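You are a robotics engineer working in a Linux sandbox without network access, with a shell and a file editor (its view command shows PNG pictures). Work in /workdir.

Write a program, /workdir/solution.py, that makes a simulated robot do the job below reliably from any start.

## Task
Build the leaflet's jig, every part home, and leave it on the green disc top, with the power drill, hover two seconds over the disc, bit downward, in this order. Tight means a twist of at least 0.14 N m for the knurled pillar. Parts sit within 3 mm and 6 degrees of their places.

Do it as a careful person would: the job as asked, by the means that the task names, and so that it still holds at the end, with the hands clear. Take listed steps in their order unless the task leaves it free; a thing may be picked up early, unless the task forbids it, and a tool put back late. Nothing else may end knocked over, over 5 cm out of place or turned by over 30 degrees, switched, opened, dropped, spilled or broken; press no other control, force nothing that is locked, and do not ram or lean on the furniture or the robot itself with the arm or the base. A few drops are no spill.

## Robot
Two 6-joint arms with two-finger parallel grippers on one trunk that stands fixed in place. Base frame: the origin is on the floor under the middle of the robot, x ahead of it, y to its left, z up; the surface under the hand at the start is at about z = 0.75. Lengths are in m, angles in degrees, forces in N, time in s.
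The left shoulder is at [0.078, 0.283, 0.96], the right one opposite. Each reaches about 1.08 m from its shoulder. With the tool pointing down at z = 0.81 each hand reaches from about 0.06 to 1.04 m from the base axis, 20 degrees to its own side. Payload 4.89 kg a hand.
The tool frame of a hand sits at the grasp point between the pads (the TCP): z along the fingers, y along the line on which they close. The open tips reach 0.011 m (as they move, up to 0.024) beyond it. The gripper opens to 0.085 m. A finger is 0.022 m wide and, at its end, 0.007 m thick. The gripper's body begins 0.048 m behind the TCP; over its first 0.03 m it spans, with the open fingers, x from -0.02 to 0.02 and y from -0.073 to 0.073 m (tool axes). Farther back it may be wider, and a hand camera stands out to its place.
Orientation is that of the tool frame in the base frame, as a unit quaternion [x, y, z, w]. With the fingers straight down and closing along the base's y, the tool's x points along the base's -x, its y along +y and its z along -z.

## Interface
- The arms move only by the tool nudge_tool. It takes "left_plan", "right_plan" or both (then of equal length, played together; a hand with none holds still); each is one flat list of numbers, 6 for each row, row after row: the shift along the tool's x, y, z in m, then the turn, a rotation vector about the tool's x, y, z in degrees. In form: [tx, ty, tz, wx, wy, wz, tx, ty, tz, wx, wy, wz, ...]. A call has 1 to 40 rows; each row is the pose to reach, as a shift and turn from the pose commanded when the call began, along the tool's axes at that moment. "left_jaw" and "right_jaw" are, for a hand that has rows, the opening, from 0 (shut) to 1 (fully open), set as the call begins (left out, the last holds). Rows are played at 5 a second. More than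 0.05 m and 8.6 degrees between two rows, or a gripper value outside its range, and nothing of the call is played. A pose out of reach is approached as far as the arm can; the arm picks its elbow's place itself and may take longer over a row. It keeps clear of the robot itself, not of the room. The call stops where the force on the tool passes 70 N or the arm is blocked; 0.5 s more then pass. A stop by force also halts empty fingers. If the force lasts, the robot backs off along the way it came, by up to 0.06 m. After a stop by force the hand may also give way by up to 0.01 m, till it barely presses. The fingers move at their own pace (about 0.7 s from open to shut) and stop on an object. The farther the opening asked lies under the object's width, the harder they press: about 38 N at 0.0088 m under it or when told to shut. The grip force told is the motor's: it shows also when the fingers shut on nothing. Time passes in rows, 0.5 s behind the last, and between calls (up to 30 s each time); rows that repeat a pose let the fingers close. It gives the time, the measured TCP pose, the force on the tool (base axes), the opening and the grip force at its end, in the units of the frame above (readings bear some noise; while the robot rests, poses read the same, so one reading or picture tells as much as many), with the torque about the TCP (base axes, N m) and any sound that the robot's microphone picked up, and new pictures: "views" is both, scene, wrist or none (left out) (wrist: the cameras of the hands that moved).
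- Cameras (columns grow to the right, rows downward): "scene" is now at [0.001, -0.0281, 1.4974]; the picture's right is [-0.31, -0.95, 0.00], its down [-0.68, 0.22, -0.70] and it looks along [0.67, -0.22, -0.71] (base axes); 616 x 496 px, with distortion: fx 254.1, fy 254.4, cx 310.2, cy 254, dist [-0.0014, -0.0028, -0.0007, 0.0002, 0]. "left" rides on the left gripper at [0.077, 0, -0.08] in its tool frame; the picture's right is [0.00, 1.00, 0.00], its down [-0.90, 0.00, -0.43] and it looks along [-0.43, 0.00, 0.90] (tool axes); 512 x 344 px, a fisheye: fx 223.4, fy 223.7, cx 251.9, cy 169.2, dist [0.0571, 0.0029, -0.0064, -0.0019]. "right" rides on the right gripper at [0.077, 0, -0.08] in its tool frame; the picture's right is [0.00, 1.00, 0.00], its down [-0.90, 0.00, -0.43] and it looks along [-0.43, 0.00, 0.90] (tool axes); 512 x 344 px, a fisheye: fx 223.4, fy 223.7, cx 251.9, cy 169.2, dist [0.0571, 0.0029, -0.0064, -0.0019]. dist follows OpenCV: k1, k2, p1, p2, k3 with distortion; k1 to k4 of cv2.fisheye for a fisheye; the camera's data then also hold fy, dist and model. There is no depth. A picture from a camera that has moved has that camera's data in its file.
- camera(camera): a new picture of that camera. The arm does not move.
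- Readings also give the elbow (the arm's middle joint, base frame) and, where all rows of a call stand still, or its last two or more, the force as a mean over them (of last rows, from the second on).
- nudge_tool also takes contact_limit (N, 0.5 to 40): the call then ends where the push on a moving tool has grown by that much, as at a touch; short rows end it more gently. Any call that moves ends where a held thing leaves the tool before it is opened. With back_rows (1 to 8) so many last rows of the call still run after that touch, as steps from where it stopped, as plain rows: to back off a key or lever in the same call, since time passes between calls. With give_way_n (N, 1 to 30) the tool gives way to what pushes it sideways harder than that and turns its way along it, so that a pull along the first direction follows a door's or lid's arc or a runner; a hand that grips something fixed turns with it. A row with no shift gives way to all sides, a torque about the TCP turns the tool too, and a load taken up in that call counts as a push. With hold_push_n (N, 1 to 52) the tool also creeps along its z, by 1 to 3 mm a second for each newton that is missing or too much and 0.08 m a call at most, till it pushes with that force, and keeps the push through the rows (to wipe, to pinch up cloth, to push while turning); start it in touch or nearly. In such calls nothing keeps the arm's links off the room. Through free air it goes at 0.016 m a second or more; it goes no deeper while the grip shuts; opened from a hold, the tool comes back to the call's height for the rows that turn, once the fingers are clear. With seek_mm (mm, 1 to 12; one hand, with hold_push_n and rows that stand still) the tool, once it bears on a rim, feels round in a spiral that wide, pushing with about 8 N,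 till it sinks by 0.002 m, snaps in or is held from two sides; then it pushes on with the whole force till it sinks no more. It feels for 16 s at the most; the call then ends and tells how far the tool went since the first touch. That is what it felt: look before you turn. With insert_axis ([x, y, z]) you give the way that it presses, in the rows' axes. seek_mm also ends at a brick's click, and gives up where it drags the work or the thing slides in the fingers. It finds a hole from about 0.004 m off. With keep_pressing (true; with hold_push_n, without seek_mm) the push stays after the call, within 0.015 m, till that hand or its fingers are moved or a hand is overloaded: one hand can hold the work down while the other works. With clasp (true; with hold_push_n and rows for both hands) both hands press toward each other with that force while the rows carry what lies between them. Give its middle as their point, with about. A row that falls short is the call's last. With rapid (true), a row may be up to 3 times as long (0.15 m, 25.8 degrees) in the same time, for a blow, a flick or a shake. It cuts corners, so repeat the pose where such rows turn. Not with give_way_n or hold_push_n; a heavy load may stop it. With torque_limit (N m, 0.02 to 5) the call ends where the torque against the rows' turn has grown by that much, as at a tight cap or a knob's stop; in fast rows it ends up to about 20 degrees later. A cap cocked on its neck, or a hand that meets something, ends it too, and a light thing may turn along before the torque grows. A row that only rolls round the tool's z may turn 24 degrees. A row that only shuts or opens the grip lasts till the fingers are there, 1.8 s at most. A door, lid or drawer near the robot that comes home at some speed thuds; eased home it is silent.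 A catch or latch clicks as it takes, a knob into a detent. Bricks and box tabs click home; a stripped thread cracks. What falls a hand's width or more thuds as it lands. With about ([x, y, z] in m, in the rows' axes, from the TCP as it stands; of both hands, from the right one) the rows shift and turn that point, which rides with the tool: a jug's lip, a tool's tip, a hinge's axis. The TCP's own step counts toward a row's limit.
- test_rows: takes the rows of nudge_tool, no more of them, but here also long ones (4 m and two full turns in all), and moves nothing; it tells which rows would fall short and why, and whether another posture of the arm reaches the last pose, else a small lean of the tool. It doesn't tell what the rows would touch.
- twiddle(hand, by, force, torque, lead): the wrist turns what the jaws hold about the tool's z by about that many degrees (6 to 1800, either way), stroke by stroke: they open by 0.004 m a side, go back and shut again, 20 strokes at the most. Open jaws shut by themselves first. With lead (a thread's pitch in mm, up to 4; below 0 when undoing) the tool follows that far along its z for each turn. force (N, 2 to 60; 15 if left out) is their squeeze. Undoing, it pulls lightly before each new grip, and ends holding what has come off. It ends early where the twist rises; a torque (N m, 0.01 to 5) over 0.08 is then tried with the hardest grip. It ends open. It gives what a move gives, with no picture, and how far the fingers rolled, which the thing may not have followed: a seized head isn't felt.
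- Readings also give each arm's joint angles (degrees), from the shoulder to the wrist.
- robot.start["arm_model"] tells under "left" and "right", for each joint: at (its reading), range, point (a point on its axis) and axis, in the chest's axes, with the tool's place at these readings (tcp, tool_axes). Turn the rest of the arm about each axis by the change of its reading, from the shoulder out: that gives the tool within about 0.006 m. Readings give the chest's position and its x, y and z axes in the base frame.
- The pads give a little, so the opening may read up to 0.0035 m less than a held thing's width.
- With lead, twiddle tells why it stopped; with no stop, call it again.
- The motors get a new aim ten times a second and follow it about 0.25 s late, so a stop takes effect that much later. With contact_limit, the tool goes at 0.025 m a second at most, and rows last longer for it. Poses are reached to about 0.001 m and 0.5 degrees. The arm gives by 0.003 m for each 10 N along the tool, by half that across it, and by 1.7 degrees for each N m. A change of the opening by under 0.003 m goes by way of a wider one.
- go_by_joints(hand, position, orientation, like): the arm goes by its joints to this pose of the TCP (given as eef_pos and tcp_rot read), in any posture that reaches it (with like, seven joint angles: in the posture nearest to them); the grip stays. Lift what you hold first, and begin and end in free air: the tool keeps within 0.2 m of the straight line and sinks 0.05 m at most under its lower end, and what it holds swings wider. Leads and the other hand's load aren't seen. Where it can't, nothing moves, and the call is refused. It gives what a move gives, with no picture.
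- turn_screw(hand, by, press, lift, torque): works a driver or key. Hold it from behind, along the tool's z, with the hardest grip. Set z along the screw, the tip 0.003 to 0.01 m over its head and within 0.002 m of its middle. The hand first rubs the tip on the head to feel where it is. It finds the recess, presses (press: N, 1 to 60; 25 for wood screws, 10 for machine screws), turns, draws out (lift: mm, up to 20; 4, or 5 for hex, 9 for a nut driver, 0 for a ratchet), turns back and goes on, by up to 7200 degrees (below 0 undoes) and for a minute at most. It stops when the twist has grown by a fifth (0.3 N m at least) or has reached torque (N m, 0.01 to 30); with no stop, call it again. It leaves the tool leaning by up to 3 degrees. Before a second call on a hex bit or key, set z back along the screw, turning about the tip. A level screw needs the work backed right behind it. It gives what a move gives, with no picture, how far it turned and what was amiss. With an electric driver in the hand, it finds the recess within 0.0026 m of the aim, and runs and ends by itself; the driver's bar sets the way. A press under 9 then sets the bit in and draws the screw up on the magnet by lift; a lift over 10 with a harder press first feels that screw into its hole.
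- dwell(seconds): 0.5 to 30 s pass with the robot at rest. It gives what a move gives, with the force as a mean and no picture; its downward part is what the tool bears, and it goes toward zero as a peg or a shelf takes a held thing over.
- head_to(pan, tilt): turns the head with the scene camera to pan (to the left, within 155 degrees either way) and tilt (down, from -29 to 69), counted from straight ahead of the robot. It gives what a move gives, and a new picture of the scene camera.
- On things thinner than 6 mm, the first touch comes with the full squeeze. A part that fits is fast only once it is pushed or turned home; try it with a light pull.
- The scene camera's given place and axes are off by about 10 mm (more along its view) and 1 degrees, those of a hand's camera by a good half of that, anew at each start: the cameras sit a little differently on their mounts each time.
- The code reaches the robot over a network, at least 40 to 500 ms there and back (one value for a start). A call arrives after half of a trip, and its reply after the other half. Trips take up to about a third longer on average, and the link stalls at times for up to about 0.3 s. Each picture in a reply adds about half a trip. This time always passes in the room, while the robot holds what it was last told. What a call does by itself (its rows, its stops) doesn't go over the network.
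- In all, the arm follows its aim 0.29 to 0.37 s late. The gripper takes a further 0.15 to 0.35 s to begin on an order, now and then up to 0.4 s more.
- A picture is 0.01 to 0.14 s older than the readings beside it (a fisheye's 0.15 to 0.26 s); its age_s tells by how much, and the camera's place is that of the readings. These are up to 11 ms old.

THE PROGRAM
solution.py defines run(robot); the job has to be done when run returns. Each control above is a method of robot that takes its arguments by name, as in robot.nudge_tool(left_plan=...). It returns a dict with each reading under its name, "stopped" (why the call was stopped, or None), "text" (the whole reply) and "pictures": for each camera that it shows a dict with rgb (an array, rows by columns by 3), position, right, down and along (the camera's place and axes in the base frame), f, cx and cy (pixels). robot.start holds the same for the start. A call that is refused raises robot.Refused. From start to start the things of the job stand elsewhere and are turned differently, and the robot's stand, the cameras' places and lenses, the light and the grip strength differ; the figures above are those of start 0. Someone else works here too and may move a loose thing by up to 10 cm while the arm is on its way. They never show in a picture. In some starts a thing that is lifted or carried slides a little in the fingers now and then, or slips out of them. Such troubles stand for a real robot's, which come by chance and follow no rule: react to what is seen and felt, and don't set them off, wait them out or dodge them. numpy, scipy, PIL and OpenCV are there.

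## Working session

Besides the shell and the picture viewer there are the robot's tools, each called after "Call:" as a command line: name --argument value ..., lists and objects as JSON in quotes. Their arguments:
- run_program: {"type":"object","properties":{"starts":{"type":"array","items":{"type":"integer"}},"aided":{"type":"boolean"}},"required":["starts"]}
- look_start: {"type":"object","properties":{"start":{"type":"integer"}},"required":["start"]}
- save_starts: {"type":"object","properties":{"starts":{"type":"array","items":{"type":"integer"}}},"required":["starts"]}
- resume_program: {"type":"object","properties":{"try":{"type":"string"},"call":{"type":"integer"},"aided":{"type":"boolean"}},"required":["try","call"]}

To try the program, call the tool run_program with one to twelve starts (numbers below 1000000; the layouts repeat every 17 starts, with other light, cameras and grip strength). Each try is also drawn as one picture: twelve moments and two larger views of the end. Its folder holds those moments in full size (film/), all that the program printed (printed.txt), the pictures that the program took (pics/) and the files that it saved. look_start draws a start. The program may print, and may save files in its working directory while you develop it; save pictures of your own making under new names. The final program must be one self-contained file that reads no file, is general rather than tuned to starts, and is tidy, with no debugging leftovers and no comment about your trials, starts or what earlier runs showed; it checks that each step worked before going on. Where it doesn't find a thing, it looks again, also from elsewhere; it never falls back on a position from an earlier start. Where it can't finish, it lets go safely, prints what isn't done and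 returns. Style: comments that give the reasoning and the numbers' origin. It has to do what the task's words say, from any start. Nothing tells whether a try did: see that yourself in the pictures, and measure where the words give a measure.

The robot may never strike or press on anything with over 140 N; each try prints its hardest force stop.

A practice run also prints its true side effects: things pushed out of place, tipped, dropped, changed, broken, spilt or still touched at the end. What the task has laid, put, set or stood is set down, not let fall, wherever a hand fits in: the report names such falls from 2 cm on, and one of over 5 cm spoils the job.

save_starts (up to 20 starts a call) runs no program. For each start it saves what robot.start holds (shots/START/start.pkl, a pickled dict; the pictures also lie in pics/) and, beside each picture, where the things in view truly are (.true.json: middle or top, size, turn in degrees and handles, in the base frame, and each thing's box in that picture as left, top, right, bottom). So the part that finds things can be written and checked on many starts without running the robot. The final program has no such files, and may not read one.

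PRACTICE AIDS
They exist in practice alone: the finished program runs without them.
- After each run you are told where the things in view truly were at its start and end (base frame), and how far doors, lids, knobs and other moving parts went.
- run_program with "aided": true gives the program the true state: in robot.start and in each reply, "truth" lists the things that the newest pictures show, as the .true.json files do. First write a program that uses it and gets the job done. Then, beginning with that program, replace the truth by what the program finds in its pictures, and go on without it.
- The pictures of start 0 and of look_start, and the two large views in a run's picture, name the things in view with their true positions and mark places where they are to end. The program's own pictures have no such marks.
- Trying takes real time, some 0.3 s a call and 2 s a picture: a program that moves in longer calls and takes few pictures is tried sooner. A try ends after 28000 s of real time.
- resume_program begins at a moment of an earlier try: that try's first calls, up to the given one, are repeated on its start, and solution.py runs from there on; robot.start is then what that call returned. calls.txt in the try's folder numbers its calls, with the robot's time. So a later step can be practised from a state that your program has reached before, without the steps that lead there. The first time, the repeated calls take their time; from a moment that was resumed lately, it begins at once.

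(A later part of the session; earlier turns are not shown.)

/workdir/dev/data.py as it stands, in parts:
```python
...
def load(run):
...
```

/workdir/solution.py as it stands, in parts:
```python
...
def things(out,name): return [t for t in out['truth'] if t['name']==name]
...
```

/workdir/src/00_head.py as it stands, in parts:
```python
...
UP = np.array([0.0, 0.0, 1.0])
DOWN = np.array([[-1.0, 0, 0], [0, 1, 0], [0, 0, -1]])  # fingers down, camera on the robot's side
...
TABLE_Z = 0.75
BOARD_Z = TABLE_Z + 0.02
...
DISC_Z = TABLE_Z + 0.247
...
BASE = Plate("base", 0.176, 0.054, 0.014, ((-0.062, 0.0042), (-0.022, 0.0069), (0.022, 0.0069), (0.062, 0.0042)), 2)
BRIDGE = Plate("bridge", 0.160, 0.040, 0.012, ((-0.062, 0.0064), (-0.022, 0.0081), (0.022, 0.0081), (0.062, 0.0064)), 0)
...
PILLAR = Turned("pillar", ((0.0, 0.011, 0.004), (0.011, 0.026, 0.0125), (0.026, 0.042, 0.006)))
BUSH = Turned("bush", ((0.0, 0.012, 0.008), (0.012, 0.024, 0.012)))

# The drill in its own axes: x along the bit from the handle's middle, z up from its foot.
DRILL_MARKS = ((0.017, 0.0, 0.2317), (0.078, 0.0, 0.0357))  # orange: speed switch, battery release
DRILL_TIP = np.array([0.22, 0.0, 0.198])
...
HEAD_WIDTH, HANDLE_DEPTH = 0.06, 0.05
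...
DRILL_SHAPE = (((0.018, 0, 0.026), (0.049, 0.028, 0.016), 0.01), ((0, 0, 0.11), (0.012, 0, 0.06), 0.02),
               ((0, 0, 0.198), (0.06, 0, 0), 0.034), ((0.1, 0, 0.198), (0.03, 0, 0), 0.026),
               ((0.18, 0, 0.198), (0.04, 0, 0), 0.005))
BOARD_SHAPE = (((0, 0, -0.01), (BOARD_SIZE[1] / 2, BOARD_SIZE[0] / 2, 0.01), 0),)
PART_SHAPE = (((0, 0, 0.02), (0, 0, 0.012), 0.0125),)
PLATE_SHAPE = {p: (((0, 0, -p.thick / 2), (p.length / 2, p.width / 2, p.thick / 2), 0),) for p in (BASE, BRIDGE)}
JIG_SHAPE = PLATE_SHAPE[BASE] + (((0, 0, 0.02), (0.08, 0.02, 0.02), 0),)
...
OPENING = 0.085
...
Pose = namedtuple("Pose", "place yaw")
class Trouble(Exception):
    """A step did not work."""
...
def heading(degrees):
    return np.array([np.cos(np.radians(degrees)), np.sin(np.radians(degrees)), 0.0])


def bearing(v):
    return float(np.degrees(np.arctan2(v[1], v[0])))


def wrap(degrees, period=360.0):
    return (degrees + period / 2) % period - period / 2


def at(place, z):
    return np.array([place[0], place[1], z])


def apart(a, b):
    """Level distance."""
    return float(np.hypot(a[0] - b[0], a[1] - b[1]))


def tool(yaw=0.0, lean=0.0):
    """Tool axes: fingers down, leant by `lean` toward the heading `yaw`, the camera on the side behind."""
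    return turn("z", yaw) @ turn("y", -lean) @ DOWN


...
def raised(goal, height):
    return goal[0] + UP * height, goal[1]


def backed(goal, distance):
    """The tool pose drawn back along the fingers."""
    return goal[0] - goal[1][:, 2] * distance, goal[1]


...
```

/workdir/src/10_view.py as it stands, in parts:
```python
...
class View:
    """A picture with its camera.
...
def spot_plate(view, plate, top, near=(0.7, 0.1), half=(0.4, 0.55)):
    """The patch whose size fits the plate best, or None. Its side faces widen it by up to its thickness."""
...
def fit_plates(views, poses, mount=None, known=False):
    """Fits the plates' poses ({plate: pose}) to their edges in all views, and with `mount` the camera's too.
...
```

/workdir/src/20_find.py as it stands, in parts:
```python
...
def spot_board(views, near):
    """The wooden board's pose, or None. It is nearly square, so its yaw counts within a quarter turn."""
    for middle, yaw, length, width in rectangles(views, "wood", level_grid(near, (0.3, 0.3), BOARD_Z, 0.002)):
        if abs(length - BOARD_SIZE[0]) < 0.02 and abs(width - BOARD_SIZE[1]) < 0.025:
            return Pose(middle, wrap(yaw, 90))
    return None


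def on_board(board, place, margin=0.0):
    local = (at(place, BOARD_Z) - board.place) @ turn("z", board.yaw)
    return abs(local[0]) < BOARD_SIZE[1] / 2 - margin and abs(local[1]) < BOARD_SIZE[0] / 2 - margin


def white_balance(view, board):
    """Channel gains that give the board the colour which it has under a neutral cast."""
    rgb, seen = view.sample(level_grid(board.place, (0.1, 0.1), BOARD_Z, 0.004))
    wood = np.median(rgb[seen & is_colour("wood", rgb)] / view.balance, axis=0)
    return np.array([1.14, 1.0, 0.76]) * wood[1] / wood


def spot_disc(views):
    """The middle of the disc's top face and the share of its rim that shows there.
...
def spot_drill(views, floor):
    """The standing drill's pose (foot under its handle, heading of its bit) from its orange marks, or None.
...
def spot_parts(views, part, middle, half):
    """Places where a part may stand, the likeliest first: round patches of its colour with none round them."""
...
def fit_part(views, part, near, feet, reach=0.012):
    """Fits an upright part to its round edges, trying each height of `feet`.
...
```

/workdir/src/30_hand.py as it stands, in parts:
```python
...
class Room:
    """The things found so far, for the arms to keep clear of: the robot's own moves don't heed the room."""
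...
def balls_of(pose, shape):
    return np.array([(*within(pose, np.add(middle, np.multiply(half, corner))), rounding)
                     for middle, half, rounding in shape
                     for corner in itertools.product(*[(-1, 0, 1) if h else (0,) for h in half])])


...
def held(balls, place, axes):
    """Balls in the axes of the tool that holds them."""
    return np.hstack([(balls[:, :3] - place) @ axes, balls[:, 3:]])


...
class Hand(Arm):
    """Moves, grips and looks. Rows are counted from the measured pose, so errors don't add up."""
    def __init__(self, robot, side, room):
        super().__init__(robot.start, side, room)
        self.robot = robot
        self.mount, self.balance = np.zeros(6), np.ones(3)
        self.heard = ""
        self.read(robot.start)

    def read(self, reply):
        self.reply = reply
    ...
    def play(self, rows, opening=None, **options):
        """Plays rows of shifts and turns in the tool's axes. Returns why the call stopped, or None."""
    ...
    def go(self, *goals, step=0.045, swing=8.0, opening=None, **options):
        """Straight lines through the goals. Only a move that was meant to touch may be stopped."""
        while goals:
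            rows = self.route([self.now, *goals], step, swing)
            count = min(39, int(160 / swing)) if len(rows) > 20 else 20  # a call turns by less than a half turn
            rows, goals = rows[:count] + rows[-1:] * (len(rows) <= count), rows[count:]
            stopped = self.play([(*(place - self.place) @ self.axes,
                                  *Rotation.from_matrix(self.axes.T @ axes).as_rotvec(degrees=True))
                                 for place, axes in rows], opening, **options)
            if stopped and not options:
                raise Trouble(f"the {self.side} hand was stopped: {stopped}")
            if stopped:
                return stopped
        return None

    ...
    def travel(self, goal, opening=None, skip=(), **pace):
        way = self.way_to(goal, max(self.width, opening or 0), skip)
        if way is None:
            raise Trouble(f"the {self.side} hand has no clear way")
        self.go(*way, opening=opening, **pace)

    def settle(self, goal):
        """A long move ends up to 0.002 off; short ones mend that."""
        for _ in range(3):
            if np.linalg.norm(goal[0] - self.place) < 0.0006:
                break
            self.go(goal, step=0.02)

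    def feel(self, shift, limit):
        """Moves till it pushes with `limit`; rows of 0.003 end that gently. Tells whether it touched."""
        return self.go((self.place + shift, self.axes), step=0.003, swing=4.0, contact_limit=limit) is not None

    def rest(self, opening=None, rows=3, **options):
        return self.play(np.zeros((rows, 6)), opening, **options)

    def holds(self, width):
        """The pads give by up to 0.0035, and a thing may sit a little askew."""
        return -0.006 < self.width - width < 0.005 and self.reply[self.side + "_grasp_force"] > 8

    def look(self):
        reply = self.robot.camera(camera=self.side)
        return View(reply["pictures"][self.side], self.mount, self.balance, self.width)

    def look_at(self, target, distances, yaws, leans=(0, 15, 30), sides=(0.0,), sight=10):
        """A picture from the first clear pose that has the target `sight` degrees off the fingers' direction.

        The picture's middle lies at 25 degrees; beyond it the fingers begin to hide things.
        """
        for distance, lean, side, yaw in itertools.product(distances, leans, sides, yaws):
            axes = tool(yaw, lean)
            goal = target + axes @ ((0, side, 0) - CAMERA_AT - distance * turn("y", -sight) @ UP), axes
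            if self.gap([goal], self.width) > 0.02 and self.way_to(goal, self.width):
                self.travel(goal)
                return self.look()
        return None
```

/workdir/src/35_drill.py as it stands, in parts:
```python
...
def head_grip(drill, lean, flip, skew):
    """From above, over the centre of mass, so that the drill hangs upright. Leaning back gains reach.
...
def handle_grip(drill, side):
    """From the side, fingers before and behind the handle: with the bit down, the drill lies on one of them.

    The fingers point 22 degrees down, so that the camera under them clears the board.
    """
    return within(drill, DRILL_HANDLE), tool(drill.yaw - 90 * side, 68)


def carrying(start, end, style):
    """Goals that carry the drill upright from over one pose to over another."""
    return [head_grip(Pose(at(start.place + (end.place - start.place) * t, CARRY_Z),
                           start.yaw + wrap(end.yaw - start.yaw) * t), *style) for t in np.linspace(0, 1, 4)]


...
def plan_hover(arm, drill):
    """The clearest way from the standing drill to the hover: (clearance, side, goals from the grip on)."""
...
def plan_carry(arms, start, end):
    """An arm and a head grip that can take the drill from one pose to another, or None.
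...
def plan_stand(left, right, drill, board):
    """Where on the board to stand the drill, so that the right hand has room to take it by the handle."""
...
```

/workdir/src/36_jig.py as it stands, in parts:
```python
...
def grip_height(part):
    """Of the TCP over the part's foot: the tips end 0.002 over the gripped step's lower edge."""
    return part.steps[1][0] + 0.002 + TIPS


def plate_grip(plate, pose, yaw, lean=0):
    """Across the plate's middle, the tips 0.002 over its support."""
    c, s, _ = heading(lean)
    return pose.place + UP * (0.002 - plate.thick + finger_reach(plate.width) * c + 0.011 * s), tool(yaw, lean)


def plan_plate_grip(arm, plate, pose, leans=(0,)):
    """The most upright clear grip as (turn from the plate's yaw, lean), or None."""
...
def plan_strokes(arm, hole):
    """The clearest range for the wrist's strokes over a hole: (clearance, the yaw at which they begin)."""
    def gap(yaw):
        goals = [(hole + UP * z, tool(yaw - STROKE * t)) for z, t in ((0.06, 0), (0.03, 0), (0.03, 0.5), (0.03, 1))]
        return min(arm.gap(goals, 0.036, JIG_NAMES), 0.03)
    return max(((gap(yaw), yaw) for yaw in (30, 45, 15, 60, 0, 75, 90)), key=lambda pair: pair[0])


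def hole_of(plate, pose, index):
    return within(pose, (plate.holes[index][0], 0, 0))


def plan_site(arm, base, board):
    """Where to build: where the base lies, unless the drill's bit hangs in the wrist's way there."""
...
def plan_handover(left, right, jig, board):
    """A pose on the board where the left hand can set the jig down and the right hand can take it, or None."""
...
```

```bash
cd /workdir && python3 - <<'E'
s=open('src/30_hand.py').read()
s=s.replace('''        self.heard = ""
        self.read(robot.start)
''','''        self.heard = ""
        self.thing, self.thing_width = None, 0.0  # what it holds
        self.read(robot.start)
''')
s=s.replace('''    def holds(self, width):
        """The pads give by up to 0.0035, and a thing may sit a little askew."""
        return -0.006 < self.width - width < 0.005 and self.reply[self.side + "_grasp_force"] > 8
''','''    def holds(self, width):
        """The pads give by up to 0.0035, and a thing may sit a little askew."""
        return -0.006 < self.width - width < 0.005 and self.reply[self.side + "_grasp_force"] > 8

    def grasp(self, grip, thing, width, balls):
        """Feels its way to the grip from just before it and shuts. `balls` cover the thing as it stands."""
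        self.feel(grip[0] - self.place, 6)
        if np.linalg.norm(grip[0] - self.place) > 0.004:
            raise Trouble(f"the fingers met something on the way to the {thing}")
        self.rest(0.0)
        if not self.holds(width):
            self.rest(width + 0.02)
            raise Trouble(f"the fingers missed the {thing}")
        self.thing, self.thing_width, self.load = thing, width, held(balls, *self.now)
        self.room.things.pop(thing, None)

    def check(self):
        if self.thing is not None and not self.holds(self.thing_width):
            thing, self.thing, self.load = self.thing, None, self.load[:0]
            raise Trouble(f"the {thing} slipped out of the fingers")

    def let_go(self, margin=0.016):
        self.thing, self.load = None, self.load[:0]
        self.rest(self.width + margin)

    def set_down(self, goal, weight):
        """From 0.01 over the goal, lowers the thing till its support bears its weight."""
        self.go(raised(goal, 0.01), step=0.015, swing=4.0)
        self.check()
        if not self.feel(goal[0] - UP * 0.012 - self.place, weight):
            raise Trouble(f"nothing bears the {self.thing}")
        self.check()
''')
s=s.replace('''            if stopped and not options:
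                raise''','''            self.check()
            if stopped and not options:
                raise''')
s=s.replace('''        self.go(raised(goal, 0.01), step=0.015, swing=4.0)
        self.check()
''','''        self.go(raised(goal, 0.01), step=0.015, swing=4.0)
''').replace('''            raise Trouble(f"nothing bears the {self.thing}")
        self.check()
''','''            raise Trouble(f"nothing bears the {self.thing}")
''')
open('src/30_hand.py','w').write(s)
s=open('src/10_view.py').read()
s+='''

def match_plate(view, plate, guess):
    """The plate's pose in a picture, where it was thought to be or elsewhere, or None."""
    starts = [guess, spot_plate(view, plate, guess.place[2], guess.place, (0.25, 0.25))]
    fits = [fit_plates([view], {plate: start}) for start in starts if start is not None]
    poses, _, share = max(fits, key=lambda fit: fit[2])
    place, yaw = poses[plate]
    return Pose(place, guess.yaw + wrap(yaw - guess.yaw, 180)) if share > 0.25 else None
'''
open('src/10_view.py','w').write(s)
E
cat > src/40_job.py <<'E'


# ---------------------------------------------------------------- the job

class Job:
    def __init__(self, robot):
        self.robot, self.room = robot, Room()
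        self.left, self.right = Hand(robot, "left", self.room), Hand(robot, "right", self.room)
        self.board = self.drill = self.drill_home = None
        self.plates = {}  # plate: pose
        self.fitted = set()  # (part, hole) for what has been let go in its hole

    def attempt(self, step, *args):
        """Every step begins by looking, so after a mishap it can begin again."""
        for tries_left in range(3, -1, -1):
            try:
                return step(*args)
            except Trouble as why:
                print(f"{step.__name__.replace('_', ' ')}: {why}")
                if not tries_left:
                    raise
                self.withdraw()

    def withdraw(self):
        for hand in (self.left, self.right):
            if hand.gap([hand.now], hand.width) < 0.015:
                hand.go(backed(hand.now, 0.045) if hand.thing is None else raised(hand.now, 0.03), step=0.02)

    def park(self, hand):
        goal = np.array([0.42, 0.52 * hand.outward, 1.2]), DOWN
        if np.linalg.norm(goal[0] - hand.place) > 0.05:
            hand.travel(goal)

    def note(self, plate, pose):
        self.plates[plate] = pose
        built = plate is BASE and self.fitted
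        self.room.things[plate.name] = pose, JIG_SHAPE if built else PLATE_SHAPE[plate]

    def note_drill(self, pose):
        self.drill = pose
        self.room.things["drill"] = pose, DRILL_SHAPE

    # ------------------------------------------------------------ finding things

    def survey(self):
        # Till the drill is found, the hands stay above its height everywhere over the table.
        self.room.things = {"unseen": (Pose(np.array([0.9, 0.0, TABLE_Z]), 0), (((0, 0, 0), (0.5, 1.0, 0.25), 0),))}
        first = [View(picture) for picture in self.robot.start["pictures"].values()]
        self.find_disc(first)
        near = self.find_plates(first)
        right = [self.right.look_at(near, (0.36, 0.42, 0.5, 0.6), (bearing(near - self.right.root) + off,), (15, 30, 40))
                 for off in (-35, 35)]
        self.park(self.right)
        # The loose parts lie before the board and beside it; the drill stands behind it, toward the disc.
        views = [self.left.look_at(near + (-0.11, y, 0), (0.37, 0.42), (0,)) for y in (0.08, -0.08, -0.22)]
        views += [self.left.look_at(near + (0.19, -0.18, 0.12), (0.36, 0.42, 0.5), (yaw,), (20, 35), sight=25)
                  for yaw in (-10, -50)]
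        views = [view for view in views if view]
        self.calibrate(self.left, views)
        self.board = spot_board(views, self.plates[BRIDGE].place)
        if self.board is None:
            raise Trouble("the board is not in sight")
        self.room.things["board"] = self.board, BOARD_SHAPE
        self.balance(self.left, views)
        self.note_drill(spot_drill(views, TABLE_Z) or self.search_drill(near + (0.19, -0.18, 0)))
        del self.room.things["unseen"]
        self.find_loose(views[:3])
        # Near pictures with the wrist rolled either way tell the camera's shift from its tilt.
        views += [self.left.look_at(self.plates[BRIDGE].place, (0.17, 0.21, 0.27, 0.36), yaws, (0,), (0.0, 0.05))
                  for yaws in ((-85, -60), (45, 25))]
        self.calibrate(self.left, [view for view in views if view])
        right = [view for view in right if view]
        self.calibrate(self.right, right, known=True)
        self.balance(self.right, right)

    def find_disc(self, first):
        for target in (spot_disc(first)[0], (0.7, -0.45, DISC_Z), (0.7, -0.15, DISC_Z), (0.55, -0.7, DISC_Z)):
            views = [self.right.look_at(np.array(target), (0.34, 0.42, 0.5), (yaw,), sight=25) for yaw in (-20, 20)]
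            if all(views):
                middle, share = spot_disc(views)
                if share > 0.2:
                    self.room.disc = middle
                    return
        raise Trouble("the disc is not in sight")

    def find_plates(self, first):
        """A rough place between the two plates, from the first pictures or else from a sweep of the left hand."""
        sweep = (self.left.look_at(np.array([x, y, BOARD_Z]), (0.42, 0.5), (0,))
                 for x, y in ((0.7, 0.25), (0.7, 0.0), (0.6, 0.5), (0.9, 0.2)))
        for view in filter(None, itertools.chain(first, sweep)):
            poses = [spot_plate(view, plate, BOARD_Z + plate.thick) for plate in (BASE, BRIDGE)]
            if all(poses) and apart(poses[0].place, poses[1].place) < 0.2:
                return (poses[0].place + poses[1].place) / 2
        raise Trouble("the jig's plates are not in sight")

    def calibrate(self, hand, views, known=False):
        """Finds how the hand's camera really sits: only then do the plates' edges agree in all its pictures."""
        poses = self.plates or {plate: next(filter(None, (spot_plate(v, plate, BOARD_Z + plate.thick) for v in views)), None)
                                for plate in (BASE, BRIDGE)}
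        if not (views and all(poses.values())):
            raise Trouble("the jig's plates are not in sight")
        poses, mount, share = fit_plates(views, poses, hand.mount, known)
        if share < 0.25:
            self.plates = {}
            raise Trouble(f"the {hand.side} camera's pictures of the plates don't agree")
        hand.mount = mount
        for plate, pose in poses.items():
            self.note(plate, Pose(pose.place, wrap(pose.yaw + 90, 180) - 90))

    def balance(self, hand, views):
        hand.balance = white_balance(views[1 % len(views)], self.board)
        for view in views:
            view.balance = hand.balance

    def find_loose(self, views):
        """Notes the loose pillars and bushes, the likeliest first. Each gets a near look before it is gripped."""
        for part in (PILLAR, BUSH):
            for name in self.loose(part):
                del self.room.things[name]
            found = [place for place, _ in spot_parts(views, part, self.board.place + (-0.05, -0.04, 0), (0.22, 0.32))
                     if self.room.gap(np.array([[*place, 0]]), ("board", "table")) > 0.004]
            for n, place in enumerate(found[:3]):
                self.room.things[f"{part.name} {n + 1}"] = Pose(at(place, TABLE_Z + 0.005), 0), PART_SHAPE

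    def loose(self, part):
        return [name for name in self.room.things if name.startswith(part.name)]

    def locate(self, hand, plate, yaws, sides=(0.0, 0.06, -0.06)):
        """Looks at a plate from near by; if it isn't there, from farther off and other sides."""
        for distances, off in (((0.17, 0.21, 0.27, 0.36), 0), ((0.3, 0.38, 0.45), 40), ((0.38, 0.45), -30)) * 2:
            guess = self.plates[plate]
            view = hand.look_at(guess.place, distances, [yaw + off for yaw in yaws], sides=sides)
            pose = view and match_plate(view, plate, guess)
            if pose:
                self.note(plate, pose)
                if apart(pose.place, guess.place) < 0.03:
                    return pose
        raise Trouble(f"the {plate.name} is not in sight")

    def confirm(self, hand, plate):
        """A last picture from just over a plate, as someone may have moved it meanwhile."""
        poses, _, share = fit_plates([hand.look()], {plate: self.plates[plate]})
        if share < 0.1 or apart(poses[plate].place, self.plates[plate].place) > 0.004:
            raise Trouble(f"the {plate.name} is no longer where it was")

    def search_drill(self, near, hand=None, floor=TABLE_Z, facing=-25):
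        """Pictures from both sides of the bit show both marks; more are taken till they do."""
        hand, views = hand or self.left, []
        for off, distances in ((22, (0.3, 0.36, 0.44)), (-22, (0.3, 0.36, 0.44)), (-50, (0.33, 0.42, 0.5)),
                               (45, (0.33, 0.42, 0.5)), (0, (0.45, 0.55)), (-80, (0.4, 0.5))):
            views += filter(None, [hand.look_at(at(near, floor + 0.16), distances, (facing + off,), (20, 35), sight=25)])
            pose = spot_drill(views, floor)
            if pose:
                return pose
        raise Trouble("the drill is not in sight")

    # ------------------------------------------------------------ building the jig

    def take_part(self, part):
        hand = self.left
        for sweep in ((-0.1, 0.0), (-0.1, -0.15), (0.05, 0.0), None):
            for name in self.loose(part):
                grip = self.approach_part(part, name)
                if grip:
                    foot = Pose(grip[0] - UP * grip_height(part), 0)
                    hand.grasp(grip, name, 2 * part.steps[1][2], balls_of(foot, PART_SHAPE))
                    hand.go(raised(grip, 0.05), step=0.02)
                    return
                del self.room.things[name]
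            if sweep:
                middle = self.board.place + (*sweep, 0)
                self.find_loose([view for view in (hand.look_at(middle + (0, y, 0), (0.27, 0.33, 0.4), (0, -30))
                                                   for y in (0.1, -0.1)) if view])
        raise Trouble(f"no {part.name} is in sight")

    def approach_part(self, part, name):
        """Brings the open fingers over a loose part. Returns the grip, or None if no such part stands there."""
        hand, near, opening = self.left, self.room.things[name][0].place, 0.046
        feet = (TABLE_Z, BOARD_Z - part.steps[0][1], BOARD_Z)  # on the table, in a hole of the board, on the board

        def room_for(yaw):
            grip = near + UP * (grip_height(part) - 0.005), tool(yaw)
            skip = (name, "table") + ("board",) * on_board(self.board, near)
            return min(hand.gap([raised(grip, 0.05), grip], opening, skip), 0.015)

        yaw = max((0, -30, 30, -60, 60, -90, 90), key=room_for)
        # Straight from above, the height doesn't matter; the second, slanting look then tells it.
        above = hand.look_at(near + UP * 0.02, (0.18, 0.23, 0.3, 0.37), (yaw,), (0,), sight=0)
        foot, score = fit_part([above], part, near, feet[:1], 0.018) if above else (None, 0)
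        if score < 0.25:
            return None
        hand.travel((at(foot, TABLE_Z + grip_height(part) + 0.055), tool(yaw)), opening)
        foot, score = fit_part([above, hand.look()], part, foot, feet, 0.005)
        if score < 0.25:
            return None
        grip = foot + UP * grip_height(part), tool(yaw)
        hand.go(raised(grip, 0.03), step=0.02)
        hand.settle(raised(grip, 0.03))
        return grip

    def take_plate(self, hand, plate, style, name=None):
        """Grips a plate across its middle and lifts it clear."""
        pose = self.plates[plate]
        grip = plate_grip(plate, pose, pose.yaw + style[0], style[1])
        hand.travel(backed(grip, 0.05), plate.width + 0.022)
        self.confirm(hand, name or plate)
        hand.go(backed(grip, 0.03), step=0.02)
        hand.settle(backed(grip, 0.03))
        hand.grasp(grip, plate.name, plate.width, balls_of(*self.room.things[plate.name]))
        hand.go(raised(grip, 0.025), step=0.015)

    def make_room(self):
        hand = self.left
        site = plan_site(hand, self.plates[BASE], self.board)
        if apart(site.place, self.plates[BASE].place) < 0.005:
            return
        if hand.thing is None:
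            style = plan_plate_grip(hand, BASE, self.locate(hand, BASE, (-90, -45, 0)))
            if style is None:
                raise Trouble("there is no room to grip the base")
            self.take_plate(hand, BASE, style)
        hand.set_down(plate_grip(BASE, site, site.yaw + 180 * (hand.axes[:, 0] @ heading(site.yaw) > 0)), 4)
        hand.let_go()
        self.note(BASE, site)
        hand.go(raised(hand.now, 0.045))

    def enter(self, goal, plate, push):
        """Lowers what the hand holds onto the jig. `goal` has it on the rim. Returns how deep it went in."""
        hand = self.left
        hand.travel(raised(goal, 0.05), skip=("base", "bridge") * (hand.place[2] > goal[0][2] + 0.045))
        self.confirm(hand, plate)
        hand.go(raised(goal, 0.007), step=0.02)
        hand.settle(raised(goal, 0.007))
        if not hand.feel(-UP * 0.028, 4):
            raise Trouble(f"the {hand.thing} met nothing")
        if goal[0][2] - hand.place[2] < 0.003:
            hand.rest(rows=4, hold_push_n=push, seek_mm=4)
        return goal[0][2] - hand.place[2]

    def sits(self, part, hole, deep):
        """Looks at a part in its hole. Returns its foot, or None if none stands there."""
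        view = self.left.look_at(hole + UP * 0.01, (0.15, 0.19, 0.25, 0.33), (0, -30, -60, -90), (0,), sight=25)
        if view:
            feet = hole[2] - deep + np.arange(-0.002, 0.0121, 0.001)
            foot, score = fit_part([view], part, hole, feet, 0.0016)
            if score > 0.25:
                return foot
        return None

    def fit_pillar(self, index):
        hand, stub = self.left, PILLAR.steps[0][1]
        if hand.thing is None and (PILLAR, index) not in self.fitted:
            self.take_part(PILLAR)
        hole = hole_of(BASE, self.locate(hand, BASE, (0, -30, -60)), index)
        gap, yaw = plan_strokes(hand, hole)
        if gap < 0.005:
            raise Trouble("the wrist has no room to turn the pillar")
        # The tips then stay 0.0035 over the base, and the pads cover the knurl from the thread's start to its seat.
        grip = hole + UP * (grip_height(PILLAR) - stub + 0.0015), tool(yaw)
        if hand.thing is None:
            hand.travel(raised(grip, 0.05), 0.04)
            hand.settle(raised(grip, 0.03))
            hand.feel(-UP * 0.03, 6)
        else:
            if not 0.003 < self.enter((hole + UP * grip_height(PILLAR), tool(yaw)), BASE, 6) < 0.009:
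                raise Trouble("the pillar did not find its hole")
            self.fitted.add((PILLAR, index))
            self.note(BASE, self.plates[BASE])
            hand.let_go(0.012)
            hand.go((at(hand.place, grip[0][2]), hand.axes), step=0.01)
        try:
            self.screw(hand.now)
        finally:
            hand.rest(0.04)
            hand.go(raised(hand.now, 0.045), step=0.02)

    def stroke(self, by, opening, shift, per_row=24, **options):
        """Sets the fingers, shifts along the tool, then rolls the wrist."""
        n = int(np.ceil(abs(by) / per_row))
        rows = [(0, 0, 0, 0, 0, 0)] * 2 + [(0, 0, shift, 0, 0, by * i / n) for i in range(n + 1)]
        return self.left.play(rows, opening, **options)

    def screw(self, grip):
        """Runs the pillar down, then tightens it. Pressing on it keeps the loose base from turning along.

        The thread takes four turns. The arm gives 0.3 mm a newton, so 0.0015 presses with 5 N.
        """
        hand = self.left
        for _ in range(13):
            if self.stroke(STROKE, 0.0, 0.0015, torque_limit=0.1):
                break
            if not hand.holds(2 * PILLAR.steps[1][2]):
                raise Trouble("the pillar is not between the fingers")
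            self.stroke(-STROKE, 0.036, -0.0015)
        else:
            raise Trouble("the pillar does not come to its seat")
        for _ in range(3):
            hand.rest(0.036)
            hand.go((at(hand.place, grip[0][2]), grip[1]), swing=8.5)
            zero = self.mean_twist()
            self.stroke(45, 0.0, 0.003, 2.5, torque_limit=0.2)
            # 0.14 N m is asked for; the rest is for the sensor's noise. The weakest grip slips at about 0.22.
            if self.mean_twist() - zero > 0.17:
                return
        raise Trouble("the pillar does not come tight")

    def mean_twist(self):
        twists = []
        for _ in range(3):
            self.left.rest(rows=1)
            twists.append(self.left.twist)
        return np.mean(twists)

    def fit_bridge(self):
        hand = self.left
        if hand.thing is None:
            style = plan_plate_grip(hand, BRIDGE, self.locate(hand, BRIDGE, (-90, -45, 0)))
            if style is None:
                raise Trouble("there is no room to grip the bridge")
            self.take_plate(hand, BRIDGE, style)
            hand.go(raised(hand.now, 0.04))
        base = self.locate(hand, BASE, (self.plates[BASE].yaw,), (0.07, -0.07))
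        seat = Pose(base.place + UP * BRIDGE_UP, base.yaw)
        pins = PILLAR.steps[2][1] - PILLAR.steps[2][0]
        goal = plate_grip(BRIDGE, seat, base.yaw)
        self.enter(raised(goal, pins), BASE, 8)
        hand.rest(rows=5, hold_push_n=10)
        if hand.place[2] - goal[0][2] > 0.002:
            raise Trouble("the bridge does not go down over the pins")
        hand.let_go()
        self.note(BRIDGE, seat)
        hand.go(raised(hand.now, 0.045), step=0.02)

    def fit_bush(self, index):
        hand, shank = self.left, BUSH.steps[0][1]
        if hand.thing is None:
            self.take_part(BUSH)
        bridge = self.locate(hand, BRIDGE, (self.plates[BRIDGE].yaw, -45, 0))
        goal = hole_of(BRIDGE, bridge, index) + UP * grip_height(BUSH), tool(bridge.yaw)
        hand.heard = ""
        if self.enter(goal, BRIDGE, 8) < 0.003:
            raise Trouble("the bush did not find its hole")
        hand.rest(rows=5, hold_push_n=14)
        depth = goal[0][2] - hand.place[2]
        # The fingers open before the hand rises: even a light pull unclicks the bush.
        hand.let_go(0.012)
        self.fitted.add((BUSH, index))
        hand.go(raised(hand.now, 0.045), step=0.02)
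        if "snap" not in hand.heard and depth < shank - 0.001:
            raise Trouble("the bush did not click in")

    # ------------------------------------------------------------ to the disc

    def locate_jig(self, hand, yaws):
        """The bridge hides most of the base, so it stands for the whole jig."""
        bridge = self.locate(hand, BRIDGE, yaws)
        self.note(BASE, Pose(bridge.place - UP * BRIDGE_UP, bridge.yaw))
        return self.plates[BASE]

    def take_jig(self, hand, leans):
        yaw = self.plates[BRIDGE].yaw
        yaws = sorted((yaw, yaw + 180), key=lambda y: abs(wrap(y + 20 * hand.outward)))[:1] + [-20 * hand.outward]
        style = plan_plate_grip(hand, BASE, self.locate_jig(hand, yaws), leans)
        if style is None:
            raise Trouble("there is no room to grip the jig")
        self.take_plate(hand, BASE, style, BRIDGE)
        del self.room.things["bridge"]
        self.jig_style = style

    def put_jig(self, hand, pose):
        goal = plate_grip(BASE, pose, pose.yaw + self.jig_style[0], self.jig_style[1])
        hand.travel(raised(goal, 0.025), step=0.03, swing=6.0)
        hand.set_down(goal, 5)
        hand.let_go()
        self.note(BASE, pose)
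        self.note(BRIDGE, Pose(pose.place + UP * BRIDGE_UP, pose.yaw))
        hand.go(backed(hand.now, 0.05), step=0.02)

    def hand_over_jig(self):
        if self.left.thing is None:
            self.take_jig(self.left, (0,))
        pose = plan_handover(self.left, self.right, self.plates[BASE], self.board)
        if pose is None:
            raise Trouble("there is no place for the jig that both hands reach")
        self.put_jig(self.left, pose)
        self.park(self.left)

    def jig_to_disc(self):
        hand, disc = self.right, self.room.disc
        if hand.thing is None:
            self.take_jig(hand, (0, 10, 20))
        # 0.085 to the right of the middle, the jig is well on the top and 0.05 clear of the hovering bit.
        along = bearing(disc - hand.root)
        self.put_jig(hand, Pose(disc + 0.085 * heading(along - 90) + UP * BASE.thick, along - self.jig_style[0]))
        self.locate_jig(hand, (along, along + 40))

    # ------------------------------------------------------------ the drill

    def locate_drill(self, hand):
        self.note_drill(self.search_drill(self.drill.place, hand, self.drill.place[2], self.drill.yaw + 180))
        return self.drill

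    def take_drill(self, hand, grip, before, width):
        hand.travel(before, OPENING)
        hand.look()
        hand.go((grip[0] + (before[0] - grip[0]) * 0.5, grip[1]), step=0.02)
        hand.grasp(grip, "drill", width, balls_of(self.drill, DRILL_SHAPE))

    def lift_drill(self, hand, goal):
        hand.go(goal, step=0.006)
        hand.rest()
        if hand.force[2] > -12:  # it weighs 17 N
            raise Trouble("the drill stayed behind")

    def carry_drill(self, end):
        plan = plan_carry((self.left, self.right), self.drill, end)
        if plan:
            self.park(self.right if plan[0] is self.left else self.left)
            plan = plan_carry(plan[:1], self.locate_drill(plan[0]), end)
        if plan is None:
            raise Trouble("the drill is out of reach")
        hand, style = plan
        grip, way = head_grip(self.drill, *style), carrying(self.drill, end, style)
        self.take_drill(hand, grip, raised(backed(grip, 0.03), 0.05), HEAD_WIDTH)
        self.lift_drill(hand, way[0])
        hand.go(*way[1:], step=0.02, swing=4.0)
        hand.set_down(head_grip(end, *style), 16)
        hand.let_go(OPENING)
        self.note_drill(end)
        hand.go(raised(backed(hand.now, 0.03), 0.05), step=0.02)

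    def fetch_drill(self):
        self.drill_home = self.drill
        stand = plan_stand(self.left, self.right, self.drill, self.board)
        if stand is None:
            raise Trouble("there is no place for the drill that the right hand reaches")
        self.carry_drill(stand)

    def hover(self):
        hand = self.right
        self.locate_drill(self.left)
        self.park(self.left)
        _, side, way = plan_hover(hand, self.drill)
        if way is None:
            raise Trouble("the right hand can't take the drill")
        grip = handle_grip(self.drill, side)
        self.take_drill(hand, grip, backed(grip, 0.08), HANDLE_DEPTH)
        self.lift_drill(hand, way[0])
        hand.go(*way[1:3], step=0.03, swing=5.0)
        hand.go(way[3], step=0.015)
        hand.read(self.robot.dwell(seconds=3))
        hand.look()
        hand.go(*way[2::-1], step=0.03, swing=5.0)
        hand.set_down(grip, 16)
        hand.let_go(OPENING)
        self.note_drill(self.drill)
        hand.go(backed(hand.now, 0.08), step=0.02)

    def return_drill(self):
        self.carry_drill(self.drill_home)

    def steps(self):
        return [(self.survey,), (self.make_room,), (self.fit_pillar, 0), (self.fit_pillar, 3), (self.fit_bridge,),
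                (self.fit_bush, 1), (self.fit_bush, 2), (self.hand_over_jig,), (self.jig_to_disc,),
                (self.fetch_drill,), (self.hover,), (self.return_drill,)]


def run(robot):
    job = Job(robot)
    steps = job.steps()
    try:
        while steps:
            job.attempt(*steps[0])
            steps.pop(0)
    except Trouble:
        print("Not done:", ", ".join(step[0].__name__.replace("_", " ") for step in steps))
    job.park(job.left)
    job.park(job.right)
E
python3 - <<'E'
s=open('/workdir/src/00_head.py').read()
s=s.replace('''
# The drill in its own axes''','''BRIDGE_UP = 0.027  # from the base's top to the bridge's in the finished jig: knurl and bridge

# The drill in its own axes''')
open('/workdir/src/00_head.py','w').write(s)
E
cat > dev/wrap.py <<'E'


# ==== development logging (not part of the final program)
import pickle as _pickle, sys as _sys, time as _time, traceback as _tb
_LOG, _VIEWS, _TRUTH = [], [], {}
def _r(v, n=4): return np.round(np.asarray(v, float), n).tolist()
def _who():
    names = [f.name for f in _tb.extract_stack() if f.name not in ('<module>', '<listcomp>', '<genexpr>', 'run', '_run', 'attempt', '_who', '_log') and not f.name.startswith('_')]
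    return '/'.join(names[-5:])
def _log(s): _LOG.append(s)
def _truth(o):
    for t in o.get('truth') or []:
        if 'centre' not in t: continue
        seen = _TRUTH.setdefault(t['name'], [])
        key = (*t['centre'], t['yaw'] if 'jig' in t['name'] or 'power' in t['name'] else 0, t['tilt'])
        if key not in seen[-3:]:
            seen.append(key); _log(f"        TRUE {t['name']} {t['centre']} yaw {t['yaw']} tilt {t['tilt']}")
_play, _look = Hand.play, Hand.look
def _play2(self, rows, opening=None, **k):
    out = _play(self, rows, opening, **k); o = self.reply
    known = ('time_s', 'left_', 'right_', 'chest', 'head pan', 'left joints', 'right joints', 'truth')
    extra = [l[:200] for l in o['text'].split('\n') if l and not l.startswith(known)]
    tilt = np.degrees(np.arccos(np.clip(-self.axes[2, 2], -1, 1)))
    _log(f"{o['time_s']:.1f} {self.side[0]} {_who()} n={len(rows)} {'' if opening is None else round(opening,3)}{k or ''} p={_r(self.place)} yaw={bearing(self.axes[:,1])-90:.1f} lean={tilt:.1f} F={_r(self.force,1)} T={o[self.side+'_ft_torque']} w={self.width} g={o[self.side+'_grasp_force']} {extra or ''}")
    return out
def _look2(self):
    o = self.robot.camera(camera=self.side)
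    _VIEWS.append(dict(who=_who(), side=self.side, pic=o['pictures'][self.side], mount=self.mount, balance=self.balance, width=self.width, place=self.place, axes=self.axes, truth=o.get('truth'), time=o.get('time_s')))
    _log(f"      view {len(_VIEWS)-1} {_who()}"); _truth(o)
    return View(o['pictures'][self.side], self.mount, self.balance, self.width)
Hand.play, Hand.look = _play2, _look2
def _spy(name, show):
    f = globals()[name]
    def _g(*a, **k):
        out = f(*a, **k); _log(f"      {name} {show(out)}"); return out
    globals()[name] = _g
_pose = lambda p: p and f"{_r(p.place)} {p.yaw:.1f}"
_spy('fit_plates', lambda o: f"{[(p.name, _pose(q)) for p, q in o[0].items()]} {_r(o[1]) or ''} share {o[2]:.2f}")
_spy('fit_part', lambda o: f"{_r(o[0])} {o[1]:.2f}")
_spy('spot_drill', _pose); _spy('spot_board', _pose)
_spy('spot_disc', lambda o: f"{_r(o[0])} {o[1]:.2f}")
_spy('spot_parts', lambda o: [(_r(p[:2], 3), round(float(s), 2)) for p, s in o[:5]])
_attempt = Job.attempt
def _attempt2(self, step, *a):
    _log(f"==== {step.__name__} {a} t={self.left.reply['time_s']}"); return _attempt(self, step, *a)
Job.attempt = _attempt2
_print = print
def print(*a):
    _print(*a); _log('!!!! ' + ' '.join(map(str, a)))
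_run = run
def run(robot):
    try: _run(robot)
    finally:
        open('log.txt', 'w').write('\n'.join(_LOG) + '\n'); _pickle.dump(_VIEWS, open('views.pkl', 'wb'))
E
cat > build.sh <<'E'
#!/bin/bash
# usage: build.sh [dev]
cd /workdir; cat src/*.py > solution.py; [ "$1" = dev ] && cat dev/wrap.py >> solution.py; [ -n "$2" ] && cat $2 >> solution.py
python3 -c "import ast;ast.parse(open('/workdir/solution.py').read())"; python3 -m pyflakes solution.py 2>/dev/null; wc -l solution.py
E
chmod +x build.sh; ./build.sh dev; python3 -c "import solution"
```

```text
1382 solution.py
```

Call:
run_program --starts '[1]' --aided true

```text
start 1: the program crashed; ended at 12 s after 6 calls; force stops 0; side effects: none; picture: runs/009_start1/film.png
truly, at the start (base frame, m): green disc top top [0.822, -0.344, 0.997], turned 1.0 degrees; jig base middle [0.815, 0.26, 0.777], turned -90.0 degrees; jig bridge middle [0.732, 0.26, 0.776], turned -90.0 degrees; knurled pillar middle [0.542, 0.134, 0.771], turned -170.0 degrees; drill bush middle [0.544, 0.301, 0.762], turned 20.0 degrees; knurled pillar middle [0.538, 0.374, 0.771], turned 143.0 degrees; drill bush middle [0.655, 0.165, 0.77], turned 0.0 degrees; power drill middle [0.978, 0.063, 0.888], turned 176.0 degrees; round green disc middle [0.823, -0.344, 0.888], turned 1.0 degrees
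truly, at the end (base frame, m): green disc top top [0.822, -0.344, 0.997], turned 1.0 degrees; jig base middle [0.815, 0.26, 0.777], turned -90.0 degrees; jig bridge middle [0.732, 0.26, 0.776], turned -90.0 degrees; knurled pillar middle [0.542, 0.134, 0.771], turned -170.0 degrees; drill bush middle [0.544, 0.301, 0.762], turned 20.0 degrees; knurled pillar middle [0.538, 0.374, 0.771], turned 143.0 degrees; drill bush middle [0.655, 0.165, 0.77], turned 0.0 degrees; power drill middle [0.978, 0.063, 0.888], turned 176.0 degrees; round green disc middle [0.823, -0.344, 0.888], turned 1.0 degrees; drill chuck middle [0.853, 0.071, 0.948], turned to 0.0 degrees (shut 0.0, open 360.0); jig board middle [0.74, 0.26, 0.76], turned -90.0 degrees; drill torque collar middle [0.891, 0.068, 0.948], turned to 240.0 degrees (shut 0.0, open 240.0); drill trigger middle [0.946, 0.065, 0.897], slid to -0.0 (shut 0.0, open 0.009); battery release button middle [0.9, 0.068, 0.787], turned to -0.0 degrees (shut 0.0, open 12.0)
truly, parts that move: drill chuck turns from 0 (shut) to 360 (open) degrees: 0 at the start, 0 to 0 on the way, 0 at the end; drill torque collar turns from 0 (shut) to 240 (open) degrees: 240 at the start, 240 to 240 on the way, 240 at the end; drill speed switch slides from 0 (shut) to 12 (open) mm: 0 at the start, 0 to 0 on the way, 0 at the end; drill trigger slides from 0 (shut) to 9 (open) mm: -0 at the start, -0 to -0 on the way, -0 at the end; battery release button turns from 0 (shut) to 12 (open) degrees: -0 at the start, -0 to -0 on the way, -0 at the end
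Traceback (most recent call last):
  File "solution.py", line 1380, in run
    try: _run(robot)
         ~~~~^^^^^^^
  File "solution.py", line 1323, in run
    job.attempt(*steps[0])
    ~~~~~~~~~~~^^^^^^^^^^^
  File "solution.py", line 1373, in _attempt2
    _log(f"==== {step.__name__} {a} t={self.left.reply['time_s']}"); return _attempt(self, step, *a)
                                                                            ~~~~~~~~^^^^^^^^^^^^^^^^
  File "solution.py", line 867, in attempt
    return step(*args)
  File "solution.py", line 901, in survey
    right = [self.right.look_at(near, (0.36, 0.42, 0.5, 0.6), (bearing(near - self.right.root) + off,), (15, 30, 40))
             ~~~~~~~~~~~~~~~~~~^^^^^^^^^^^^^^^^^^^^^^^^^^^^^^^^^^^^^^^^^^^^^^^^^^^^^^^^^^^^^^^^^^^^^^^^^^^^^^^^^^^^^^
  File "solution.py", line 697, in look_at
    return self.look()
           ~~~~~~~~~^^
  File "solution.py", line 1357, in _look2
    _log(f"      view {len(_VIEWS)-1} {_who()}"); _truth(o)
                                                  ~~~~~~^^^
  File "solution.py", line 1343, in _truth
    key = (*t['centre'], t['yaw'] if 'jig' in t['name'] or 'power' in t['name'] else 0, t['tilt'])
                                                                                        ~^^^^^^^^
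KeyError: 'tilt'
```

```bash
cd /workdir && sed -i "s/if 'centre' not in t: continue/if 'centre' not in t or 'tilt' not in t or 'disc' in t['name']: continue/" dev/wrap.py && ./build.sh dev && cut -c1-200 runs/009_start1/log.txt
```

```text
1382 solution.py
==== survey () t=0.0
      spot_disc [0.828, -0.35, 0.997] 0.41
4.9 r survey/find_disc/look_at/travel/go n=12  p=[0.764, -0.3283, 1.2243] yaw=-19.9 lean=0.4 F=[-0.1, -0.5, -0.6] T=[0.03, 0.01, -0.01] w=0.0851 g=0.0 
      view 0 survey/find_disc/look_at
        TRUE jig base [0.815, 0.26, 0.777] yaw -90.0 tilt 0
        TRUE jig bridge [0.732, 0.26, 0.776] yaw -90.0 tilt 0
        TRUE knurled pillar [0.542, 0.134, 0.771] yaw -170.0 tilt 0
        TRUE drill bush [0.544, 0.301, 0.762] yaw 20.0 tilt 0
        TRUE knurled pillar [0.538, 0.374, 0.771] yaw 143.0 tilt 0
        TRUE drill bush [0.655, 0.165, 0.77] yaw 0.0 tilt 0
        TRUE power drill [0.978, 0.063, 0.888] yaw 176.0 tilt 180
        TRUE round green disc [0.823, -0.344, 0.888] yaw 1.0 tilt 0
6.9 r survey/find_disc/look_at/travel/go n=6  p=[0.7664, -0.3714, 1.2263] yaw=20.0 lean=0.2 F=[-0.5, 0.0, 0.2] T=[-0.03, -0.01, 0.02] w=0.0851 g=0.1 
      view 1 survey/find_disc/look_at
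      spot_disc [0.828, -0.346, 0.997] 0.48
12.2 r survey/look_at/travel/go n=16  p=[0.6091, 0.2395, 1.0751] yaw=9.0 lean=30.1 F=[0.7, -0.4, 0.2] T=[0.0, 0.0, -0.03] w=0.0851 g=0.1 
      view 2 survey/look_at
```

Call:
run_program --starts '[1]' --aided true

```text
start 1: the program crashed; ended at 39 s after 23 calls; force stops 0; side effects: none; picture: runs/010_start1/film.png
truly, at the start (base frame, m): green disc top top [0.822, -0.344, 0.997], turned 1.0 degrees; jig base middle [0.815, 0.26, 0.777], turned -90.0 degrees; jig bridge middle [0.732, 0.26, 0.776], turned -90.0 degrees; knurled pillar middle [0.542, 0.134, 0.771], turned -170.0 degrees; drill bush middle [0.544, 0.301, 0.762], turned 20.0 degrees; knurled pillar middle [0.538, 0.374, 0.771], turned 143.0 degrees; drill bush middle [0.655, 0.165, 0.77], turned 0.0 degrees; power drill middle [0.978, 0.063, 0.888], turned 176.0 degrees; round green disc middle [0.823, -0.344, 0.888], turned 1.0 degrees
truly, at the end (base frame, m): green disc top top [0.822, -0.344, 0.997], turned 1.0 degrees; jig base middle [0.815, 0.26, 0.777], turned -90.0 degrees; jig bridge middle [0.732, 0.26, 0.776], turned -90.0 degrees; knurled pillar middle [0.542, 0.134, 0.771], turned -170.0 degrees; drill bush middle [0.544, 0.301, 0.762], turned 20.0 degrees; knurled pillar middle [0.538, 0.374, 0.771], turned 143.0 degrees; drill bush middle [0.655, 0.165, 0.77], turned 0.0 degrees; power drill middle [0.978, 0.063, 0.888], turned 176.0 degrees; round green disc middle [0.823, -0.344, 0.888], turned 1.0 degrees; jig board middle [0.74, 0.26, 0.76], turned -90.0 degrees; drill chuck middle [0.853, 0.071, 0.948], turned to 0.0 degrees (shut 0.0, open 360.0); drill torque collar middle [0.891, 0.068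, 0.948], turned to 240.0 degrees (shut 0.0, open 240.0); battery release button middle [0.9, 0.068, 0.787], turned to -0.0 degrees (shut 0.0, open 12.0); drill battery middle [0.96, 0.064, 0.776], turned 176.0 degrees; drill speed switch middle [0.962, 0.064, 0.982], slid to 0.0 (shut 0.0, open 0.012)
truly, parts that move: drill chuck turns from 0 (shut) to 360 (open) degrees: 0 at the start, 0 to 0 on the way, 0 at the end; drill torque collar turns from 0 (shut) to 240 (open) degrees: 240 at the start, 240 to 240 on the way, 240 at the end; drill speed switch slides from 0 (shut) to 12 (open) mm: 0 at the start, 0 to 0 on the way, 0 at the end; drill trigger slides from 0 (shut) to 9 (open) mm: -0 at the start, -0 to -0 on the way, -0 at the end; battery release button turns from 0 (shut) to 12 (open) degrees: -0 at the start, -0 to -0 on the way, -0 at the end; drill direction switch slides from -5 (shut) to 5 (open) mm: 5 at the start, 5 to 5 on the way, 5 at the end
Traceback (most recent call last):
  File "solution.py", line 1380, in run
    try: _run(robot)
         ~~~~^^^^^^^
  File "solution.py", line 1323, in run
    job.attempt(*steps[0])
    ~~~~~~~~~~~^^^^^^^^^^^
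  File "solution.py", line 1373, in _attempt2
    _log(f"==== {step.__name__} {a} t={self.left.reply['time_s']}"); return _attempt(self, step, *a)
                                                                            ~~~~~~~~^^^^^^^^^^^^^^^^
  File "solution.py", line 867, in attempt
    return step(*args)
  File "solution.py", line 1103, in fit_pillar
    self.take_part(PILLAR)
    ~~~~~~~~~~~~~~^^^^^^^^
  File "solution.py", line 1013, in take_part
    grip = self.approach_part(part, name)
  File "solution.py", line 1036, in approach_part
    yaw = max((0, -30, 30, -60, 60, -90, 90), key=room_for)
  File "solution.py", line 1033, in room_for
    skip = (name, "table") + ("board",) * on_board(self.board, near)
                             ~~~~~~~~~~~^~~~~~~~~~~~~~~~~~~~~~~~~~~~
TypeError: can't multiply sequence by non-int of type 'numpy.bool'
```

```bash
cd /workdir && python3 - <<'E'
s=open('src/40_job.py').read()
s=s.replace('''skip = (name, "table") + ("board",) * on_board(self.board, near)''','''skip = (name, "board" if on_board(self.board, near) else "table")''')
s=s.replace('''hand.travel(raised(goal, 0.05), skip=("base", "bridge") * (hand.place[2] > goal[0][2] + 0.045))''','''hand.travel(raised(goal, 0.055))''')
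s=s.replace('''        near = self.find_plates(first)
''','''        near = self.find_plates(first)
        self.park(self.left)
''')
open('src/40_job.py','w').write(s)
E
./build.sh dev; grep -v TRUE runs/010_start1/log.txt | sed 's/ F=.*//' | cut -c1-220 | tail -32
```

```text
1383 solution.py
      view 0 survey/find_disc/look_at
7.4 r survey/find_disc/look_at/travel/go n=7  p=[0.7661, -0.3727, 1.2259] yaw=19.9 lean=0.0
      view 1 survey/find_disc/look_at
      spot_disc [0.828, -0.346, 0.997] 0.48
12.8 r survey/look_at/travel/go n=16  p=[0.6068, 0.2397, 1.0763] yaw=8.9 lean=30.0
      view 2 survey/look_at
15.6 r survey/look_at/travel/go n=10  p=[0.7434, 0.1085, 1.0734] yaw=79.2 lean=30.6
      view 3 survey/look_at
19.8 r survey/park/travel/go n=17  p=[0.4205, -0.5179, 1.2028] yaw=-0.0 lean=0.3
23.0 l survey/look_at/travel/go n=12  p=[0.6717, 0.3465, 1.0658] yaw=0.0 lean=0.1
      view 4 survey/look_at
24.8 l survey/look_at/travel/go n=5  p=[0.6739, 0.1827, 1.0695] yaw=0.0 lean=0.0
      view 5 survey/look_at
26.6 l survey/look_at/travel/go n=5  p=[0.6726, 0.0509, 1.066] yaw=0.0 lean=0.0
      view 6 survey/look_at
28.4 l survey/look_at/travel/go n=5  p=[0.8111, 0.112, 1.1106] yaw=-10.0 lean=19.9
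      view 7 survey/look_at
30.4 l survey/look_at/travel/go n=6  p=[0.8624, 0.206, 1.1083] yaw=-50.1 lean=20.3
      view 8 survey/look_at
      fit_plates [('base', '[0.8162, 0.2606, 0.784] 90.0'), ('bridge', '[0.7331, 0.2605, 0.782] 90.0')] [0.0029, 0.0015, 0.0012, -0.008, 0.0078, 0.001] share 0.71
      spot_board [0.7431, 0.2605, 0.77] 0.0
      spot_drill [0.9799, 0.063, 0.75] 175.9
      spot_parts [([0.544, 0.137], 0.63), ([0.539, 0.373], 0.52), ([0.902, 0.104], 0.3), ([0.89, 0.242], 0.17), ([0.893, 0.37], 0.16)]
      spot_parts [([0.656, 0.166], 0.83), ([0.548, 0.299], 0.56)]
34.1 l survey/look_at/travel/go n=7  p=[0.7408, 0.2137, 0.8725] yaw=-84.9 lean=0.2
      view 9 survey/look_at
38.6 l survey/look_at/travel/go n=18  p=[0.7628, 0.2949, 0.8666] yaw=45.1 lean=0.3
      view 10 survey/look_at
      fit_plates [('base', '[0.8169, 0.2609, 0.784] -90.1'), ('bridge', '[0.7336, 0.261, 0.782] -90.0')] [0.0008, -0.0004, 0.0018, -0.0139, 0.0134, 0.002] share 0.68
      fit_plates [('base', '[0.8169, 0.2609, 0.784] -90.1'), ('bridge', '[0.7336, 0.261, 0.782] -90.0')] [-0.0047, 0.002, -0.0012, -0.0003, -0.0003, -0.002] share 0.59
==== make_room () t=38.6
==== fit_pillar (0,) t=38.6
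```

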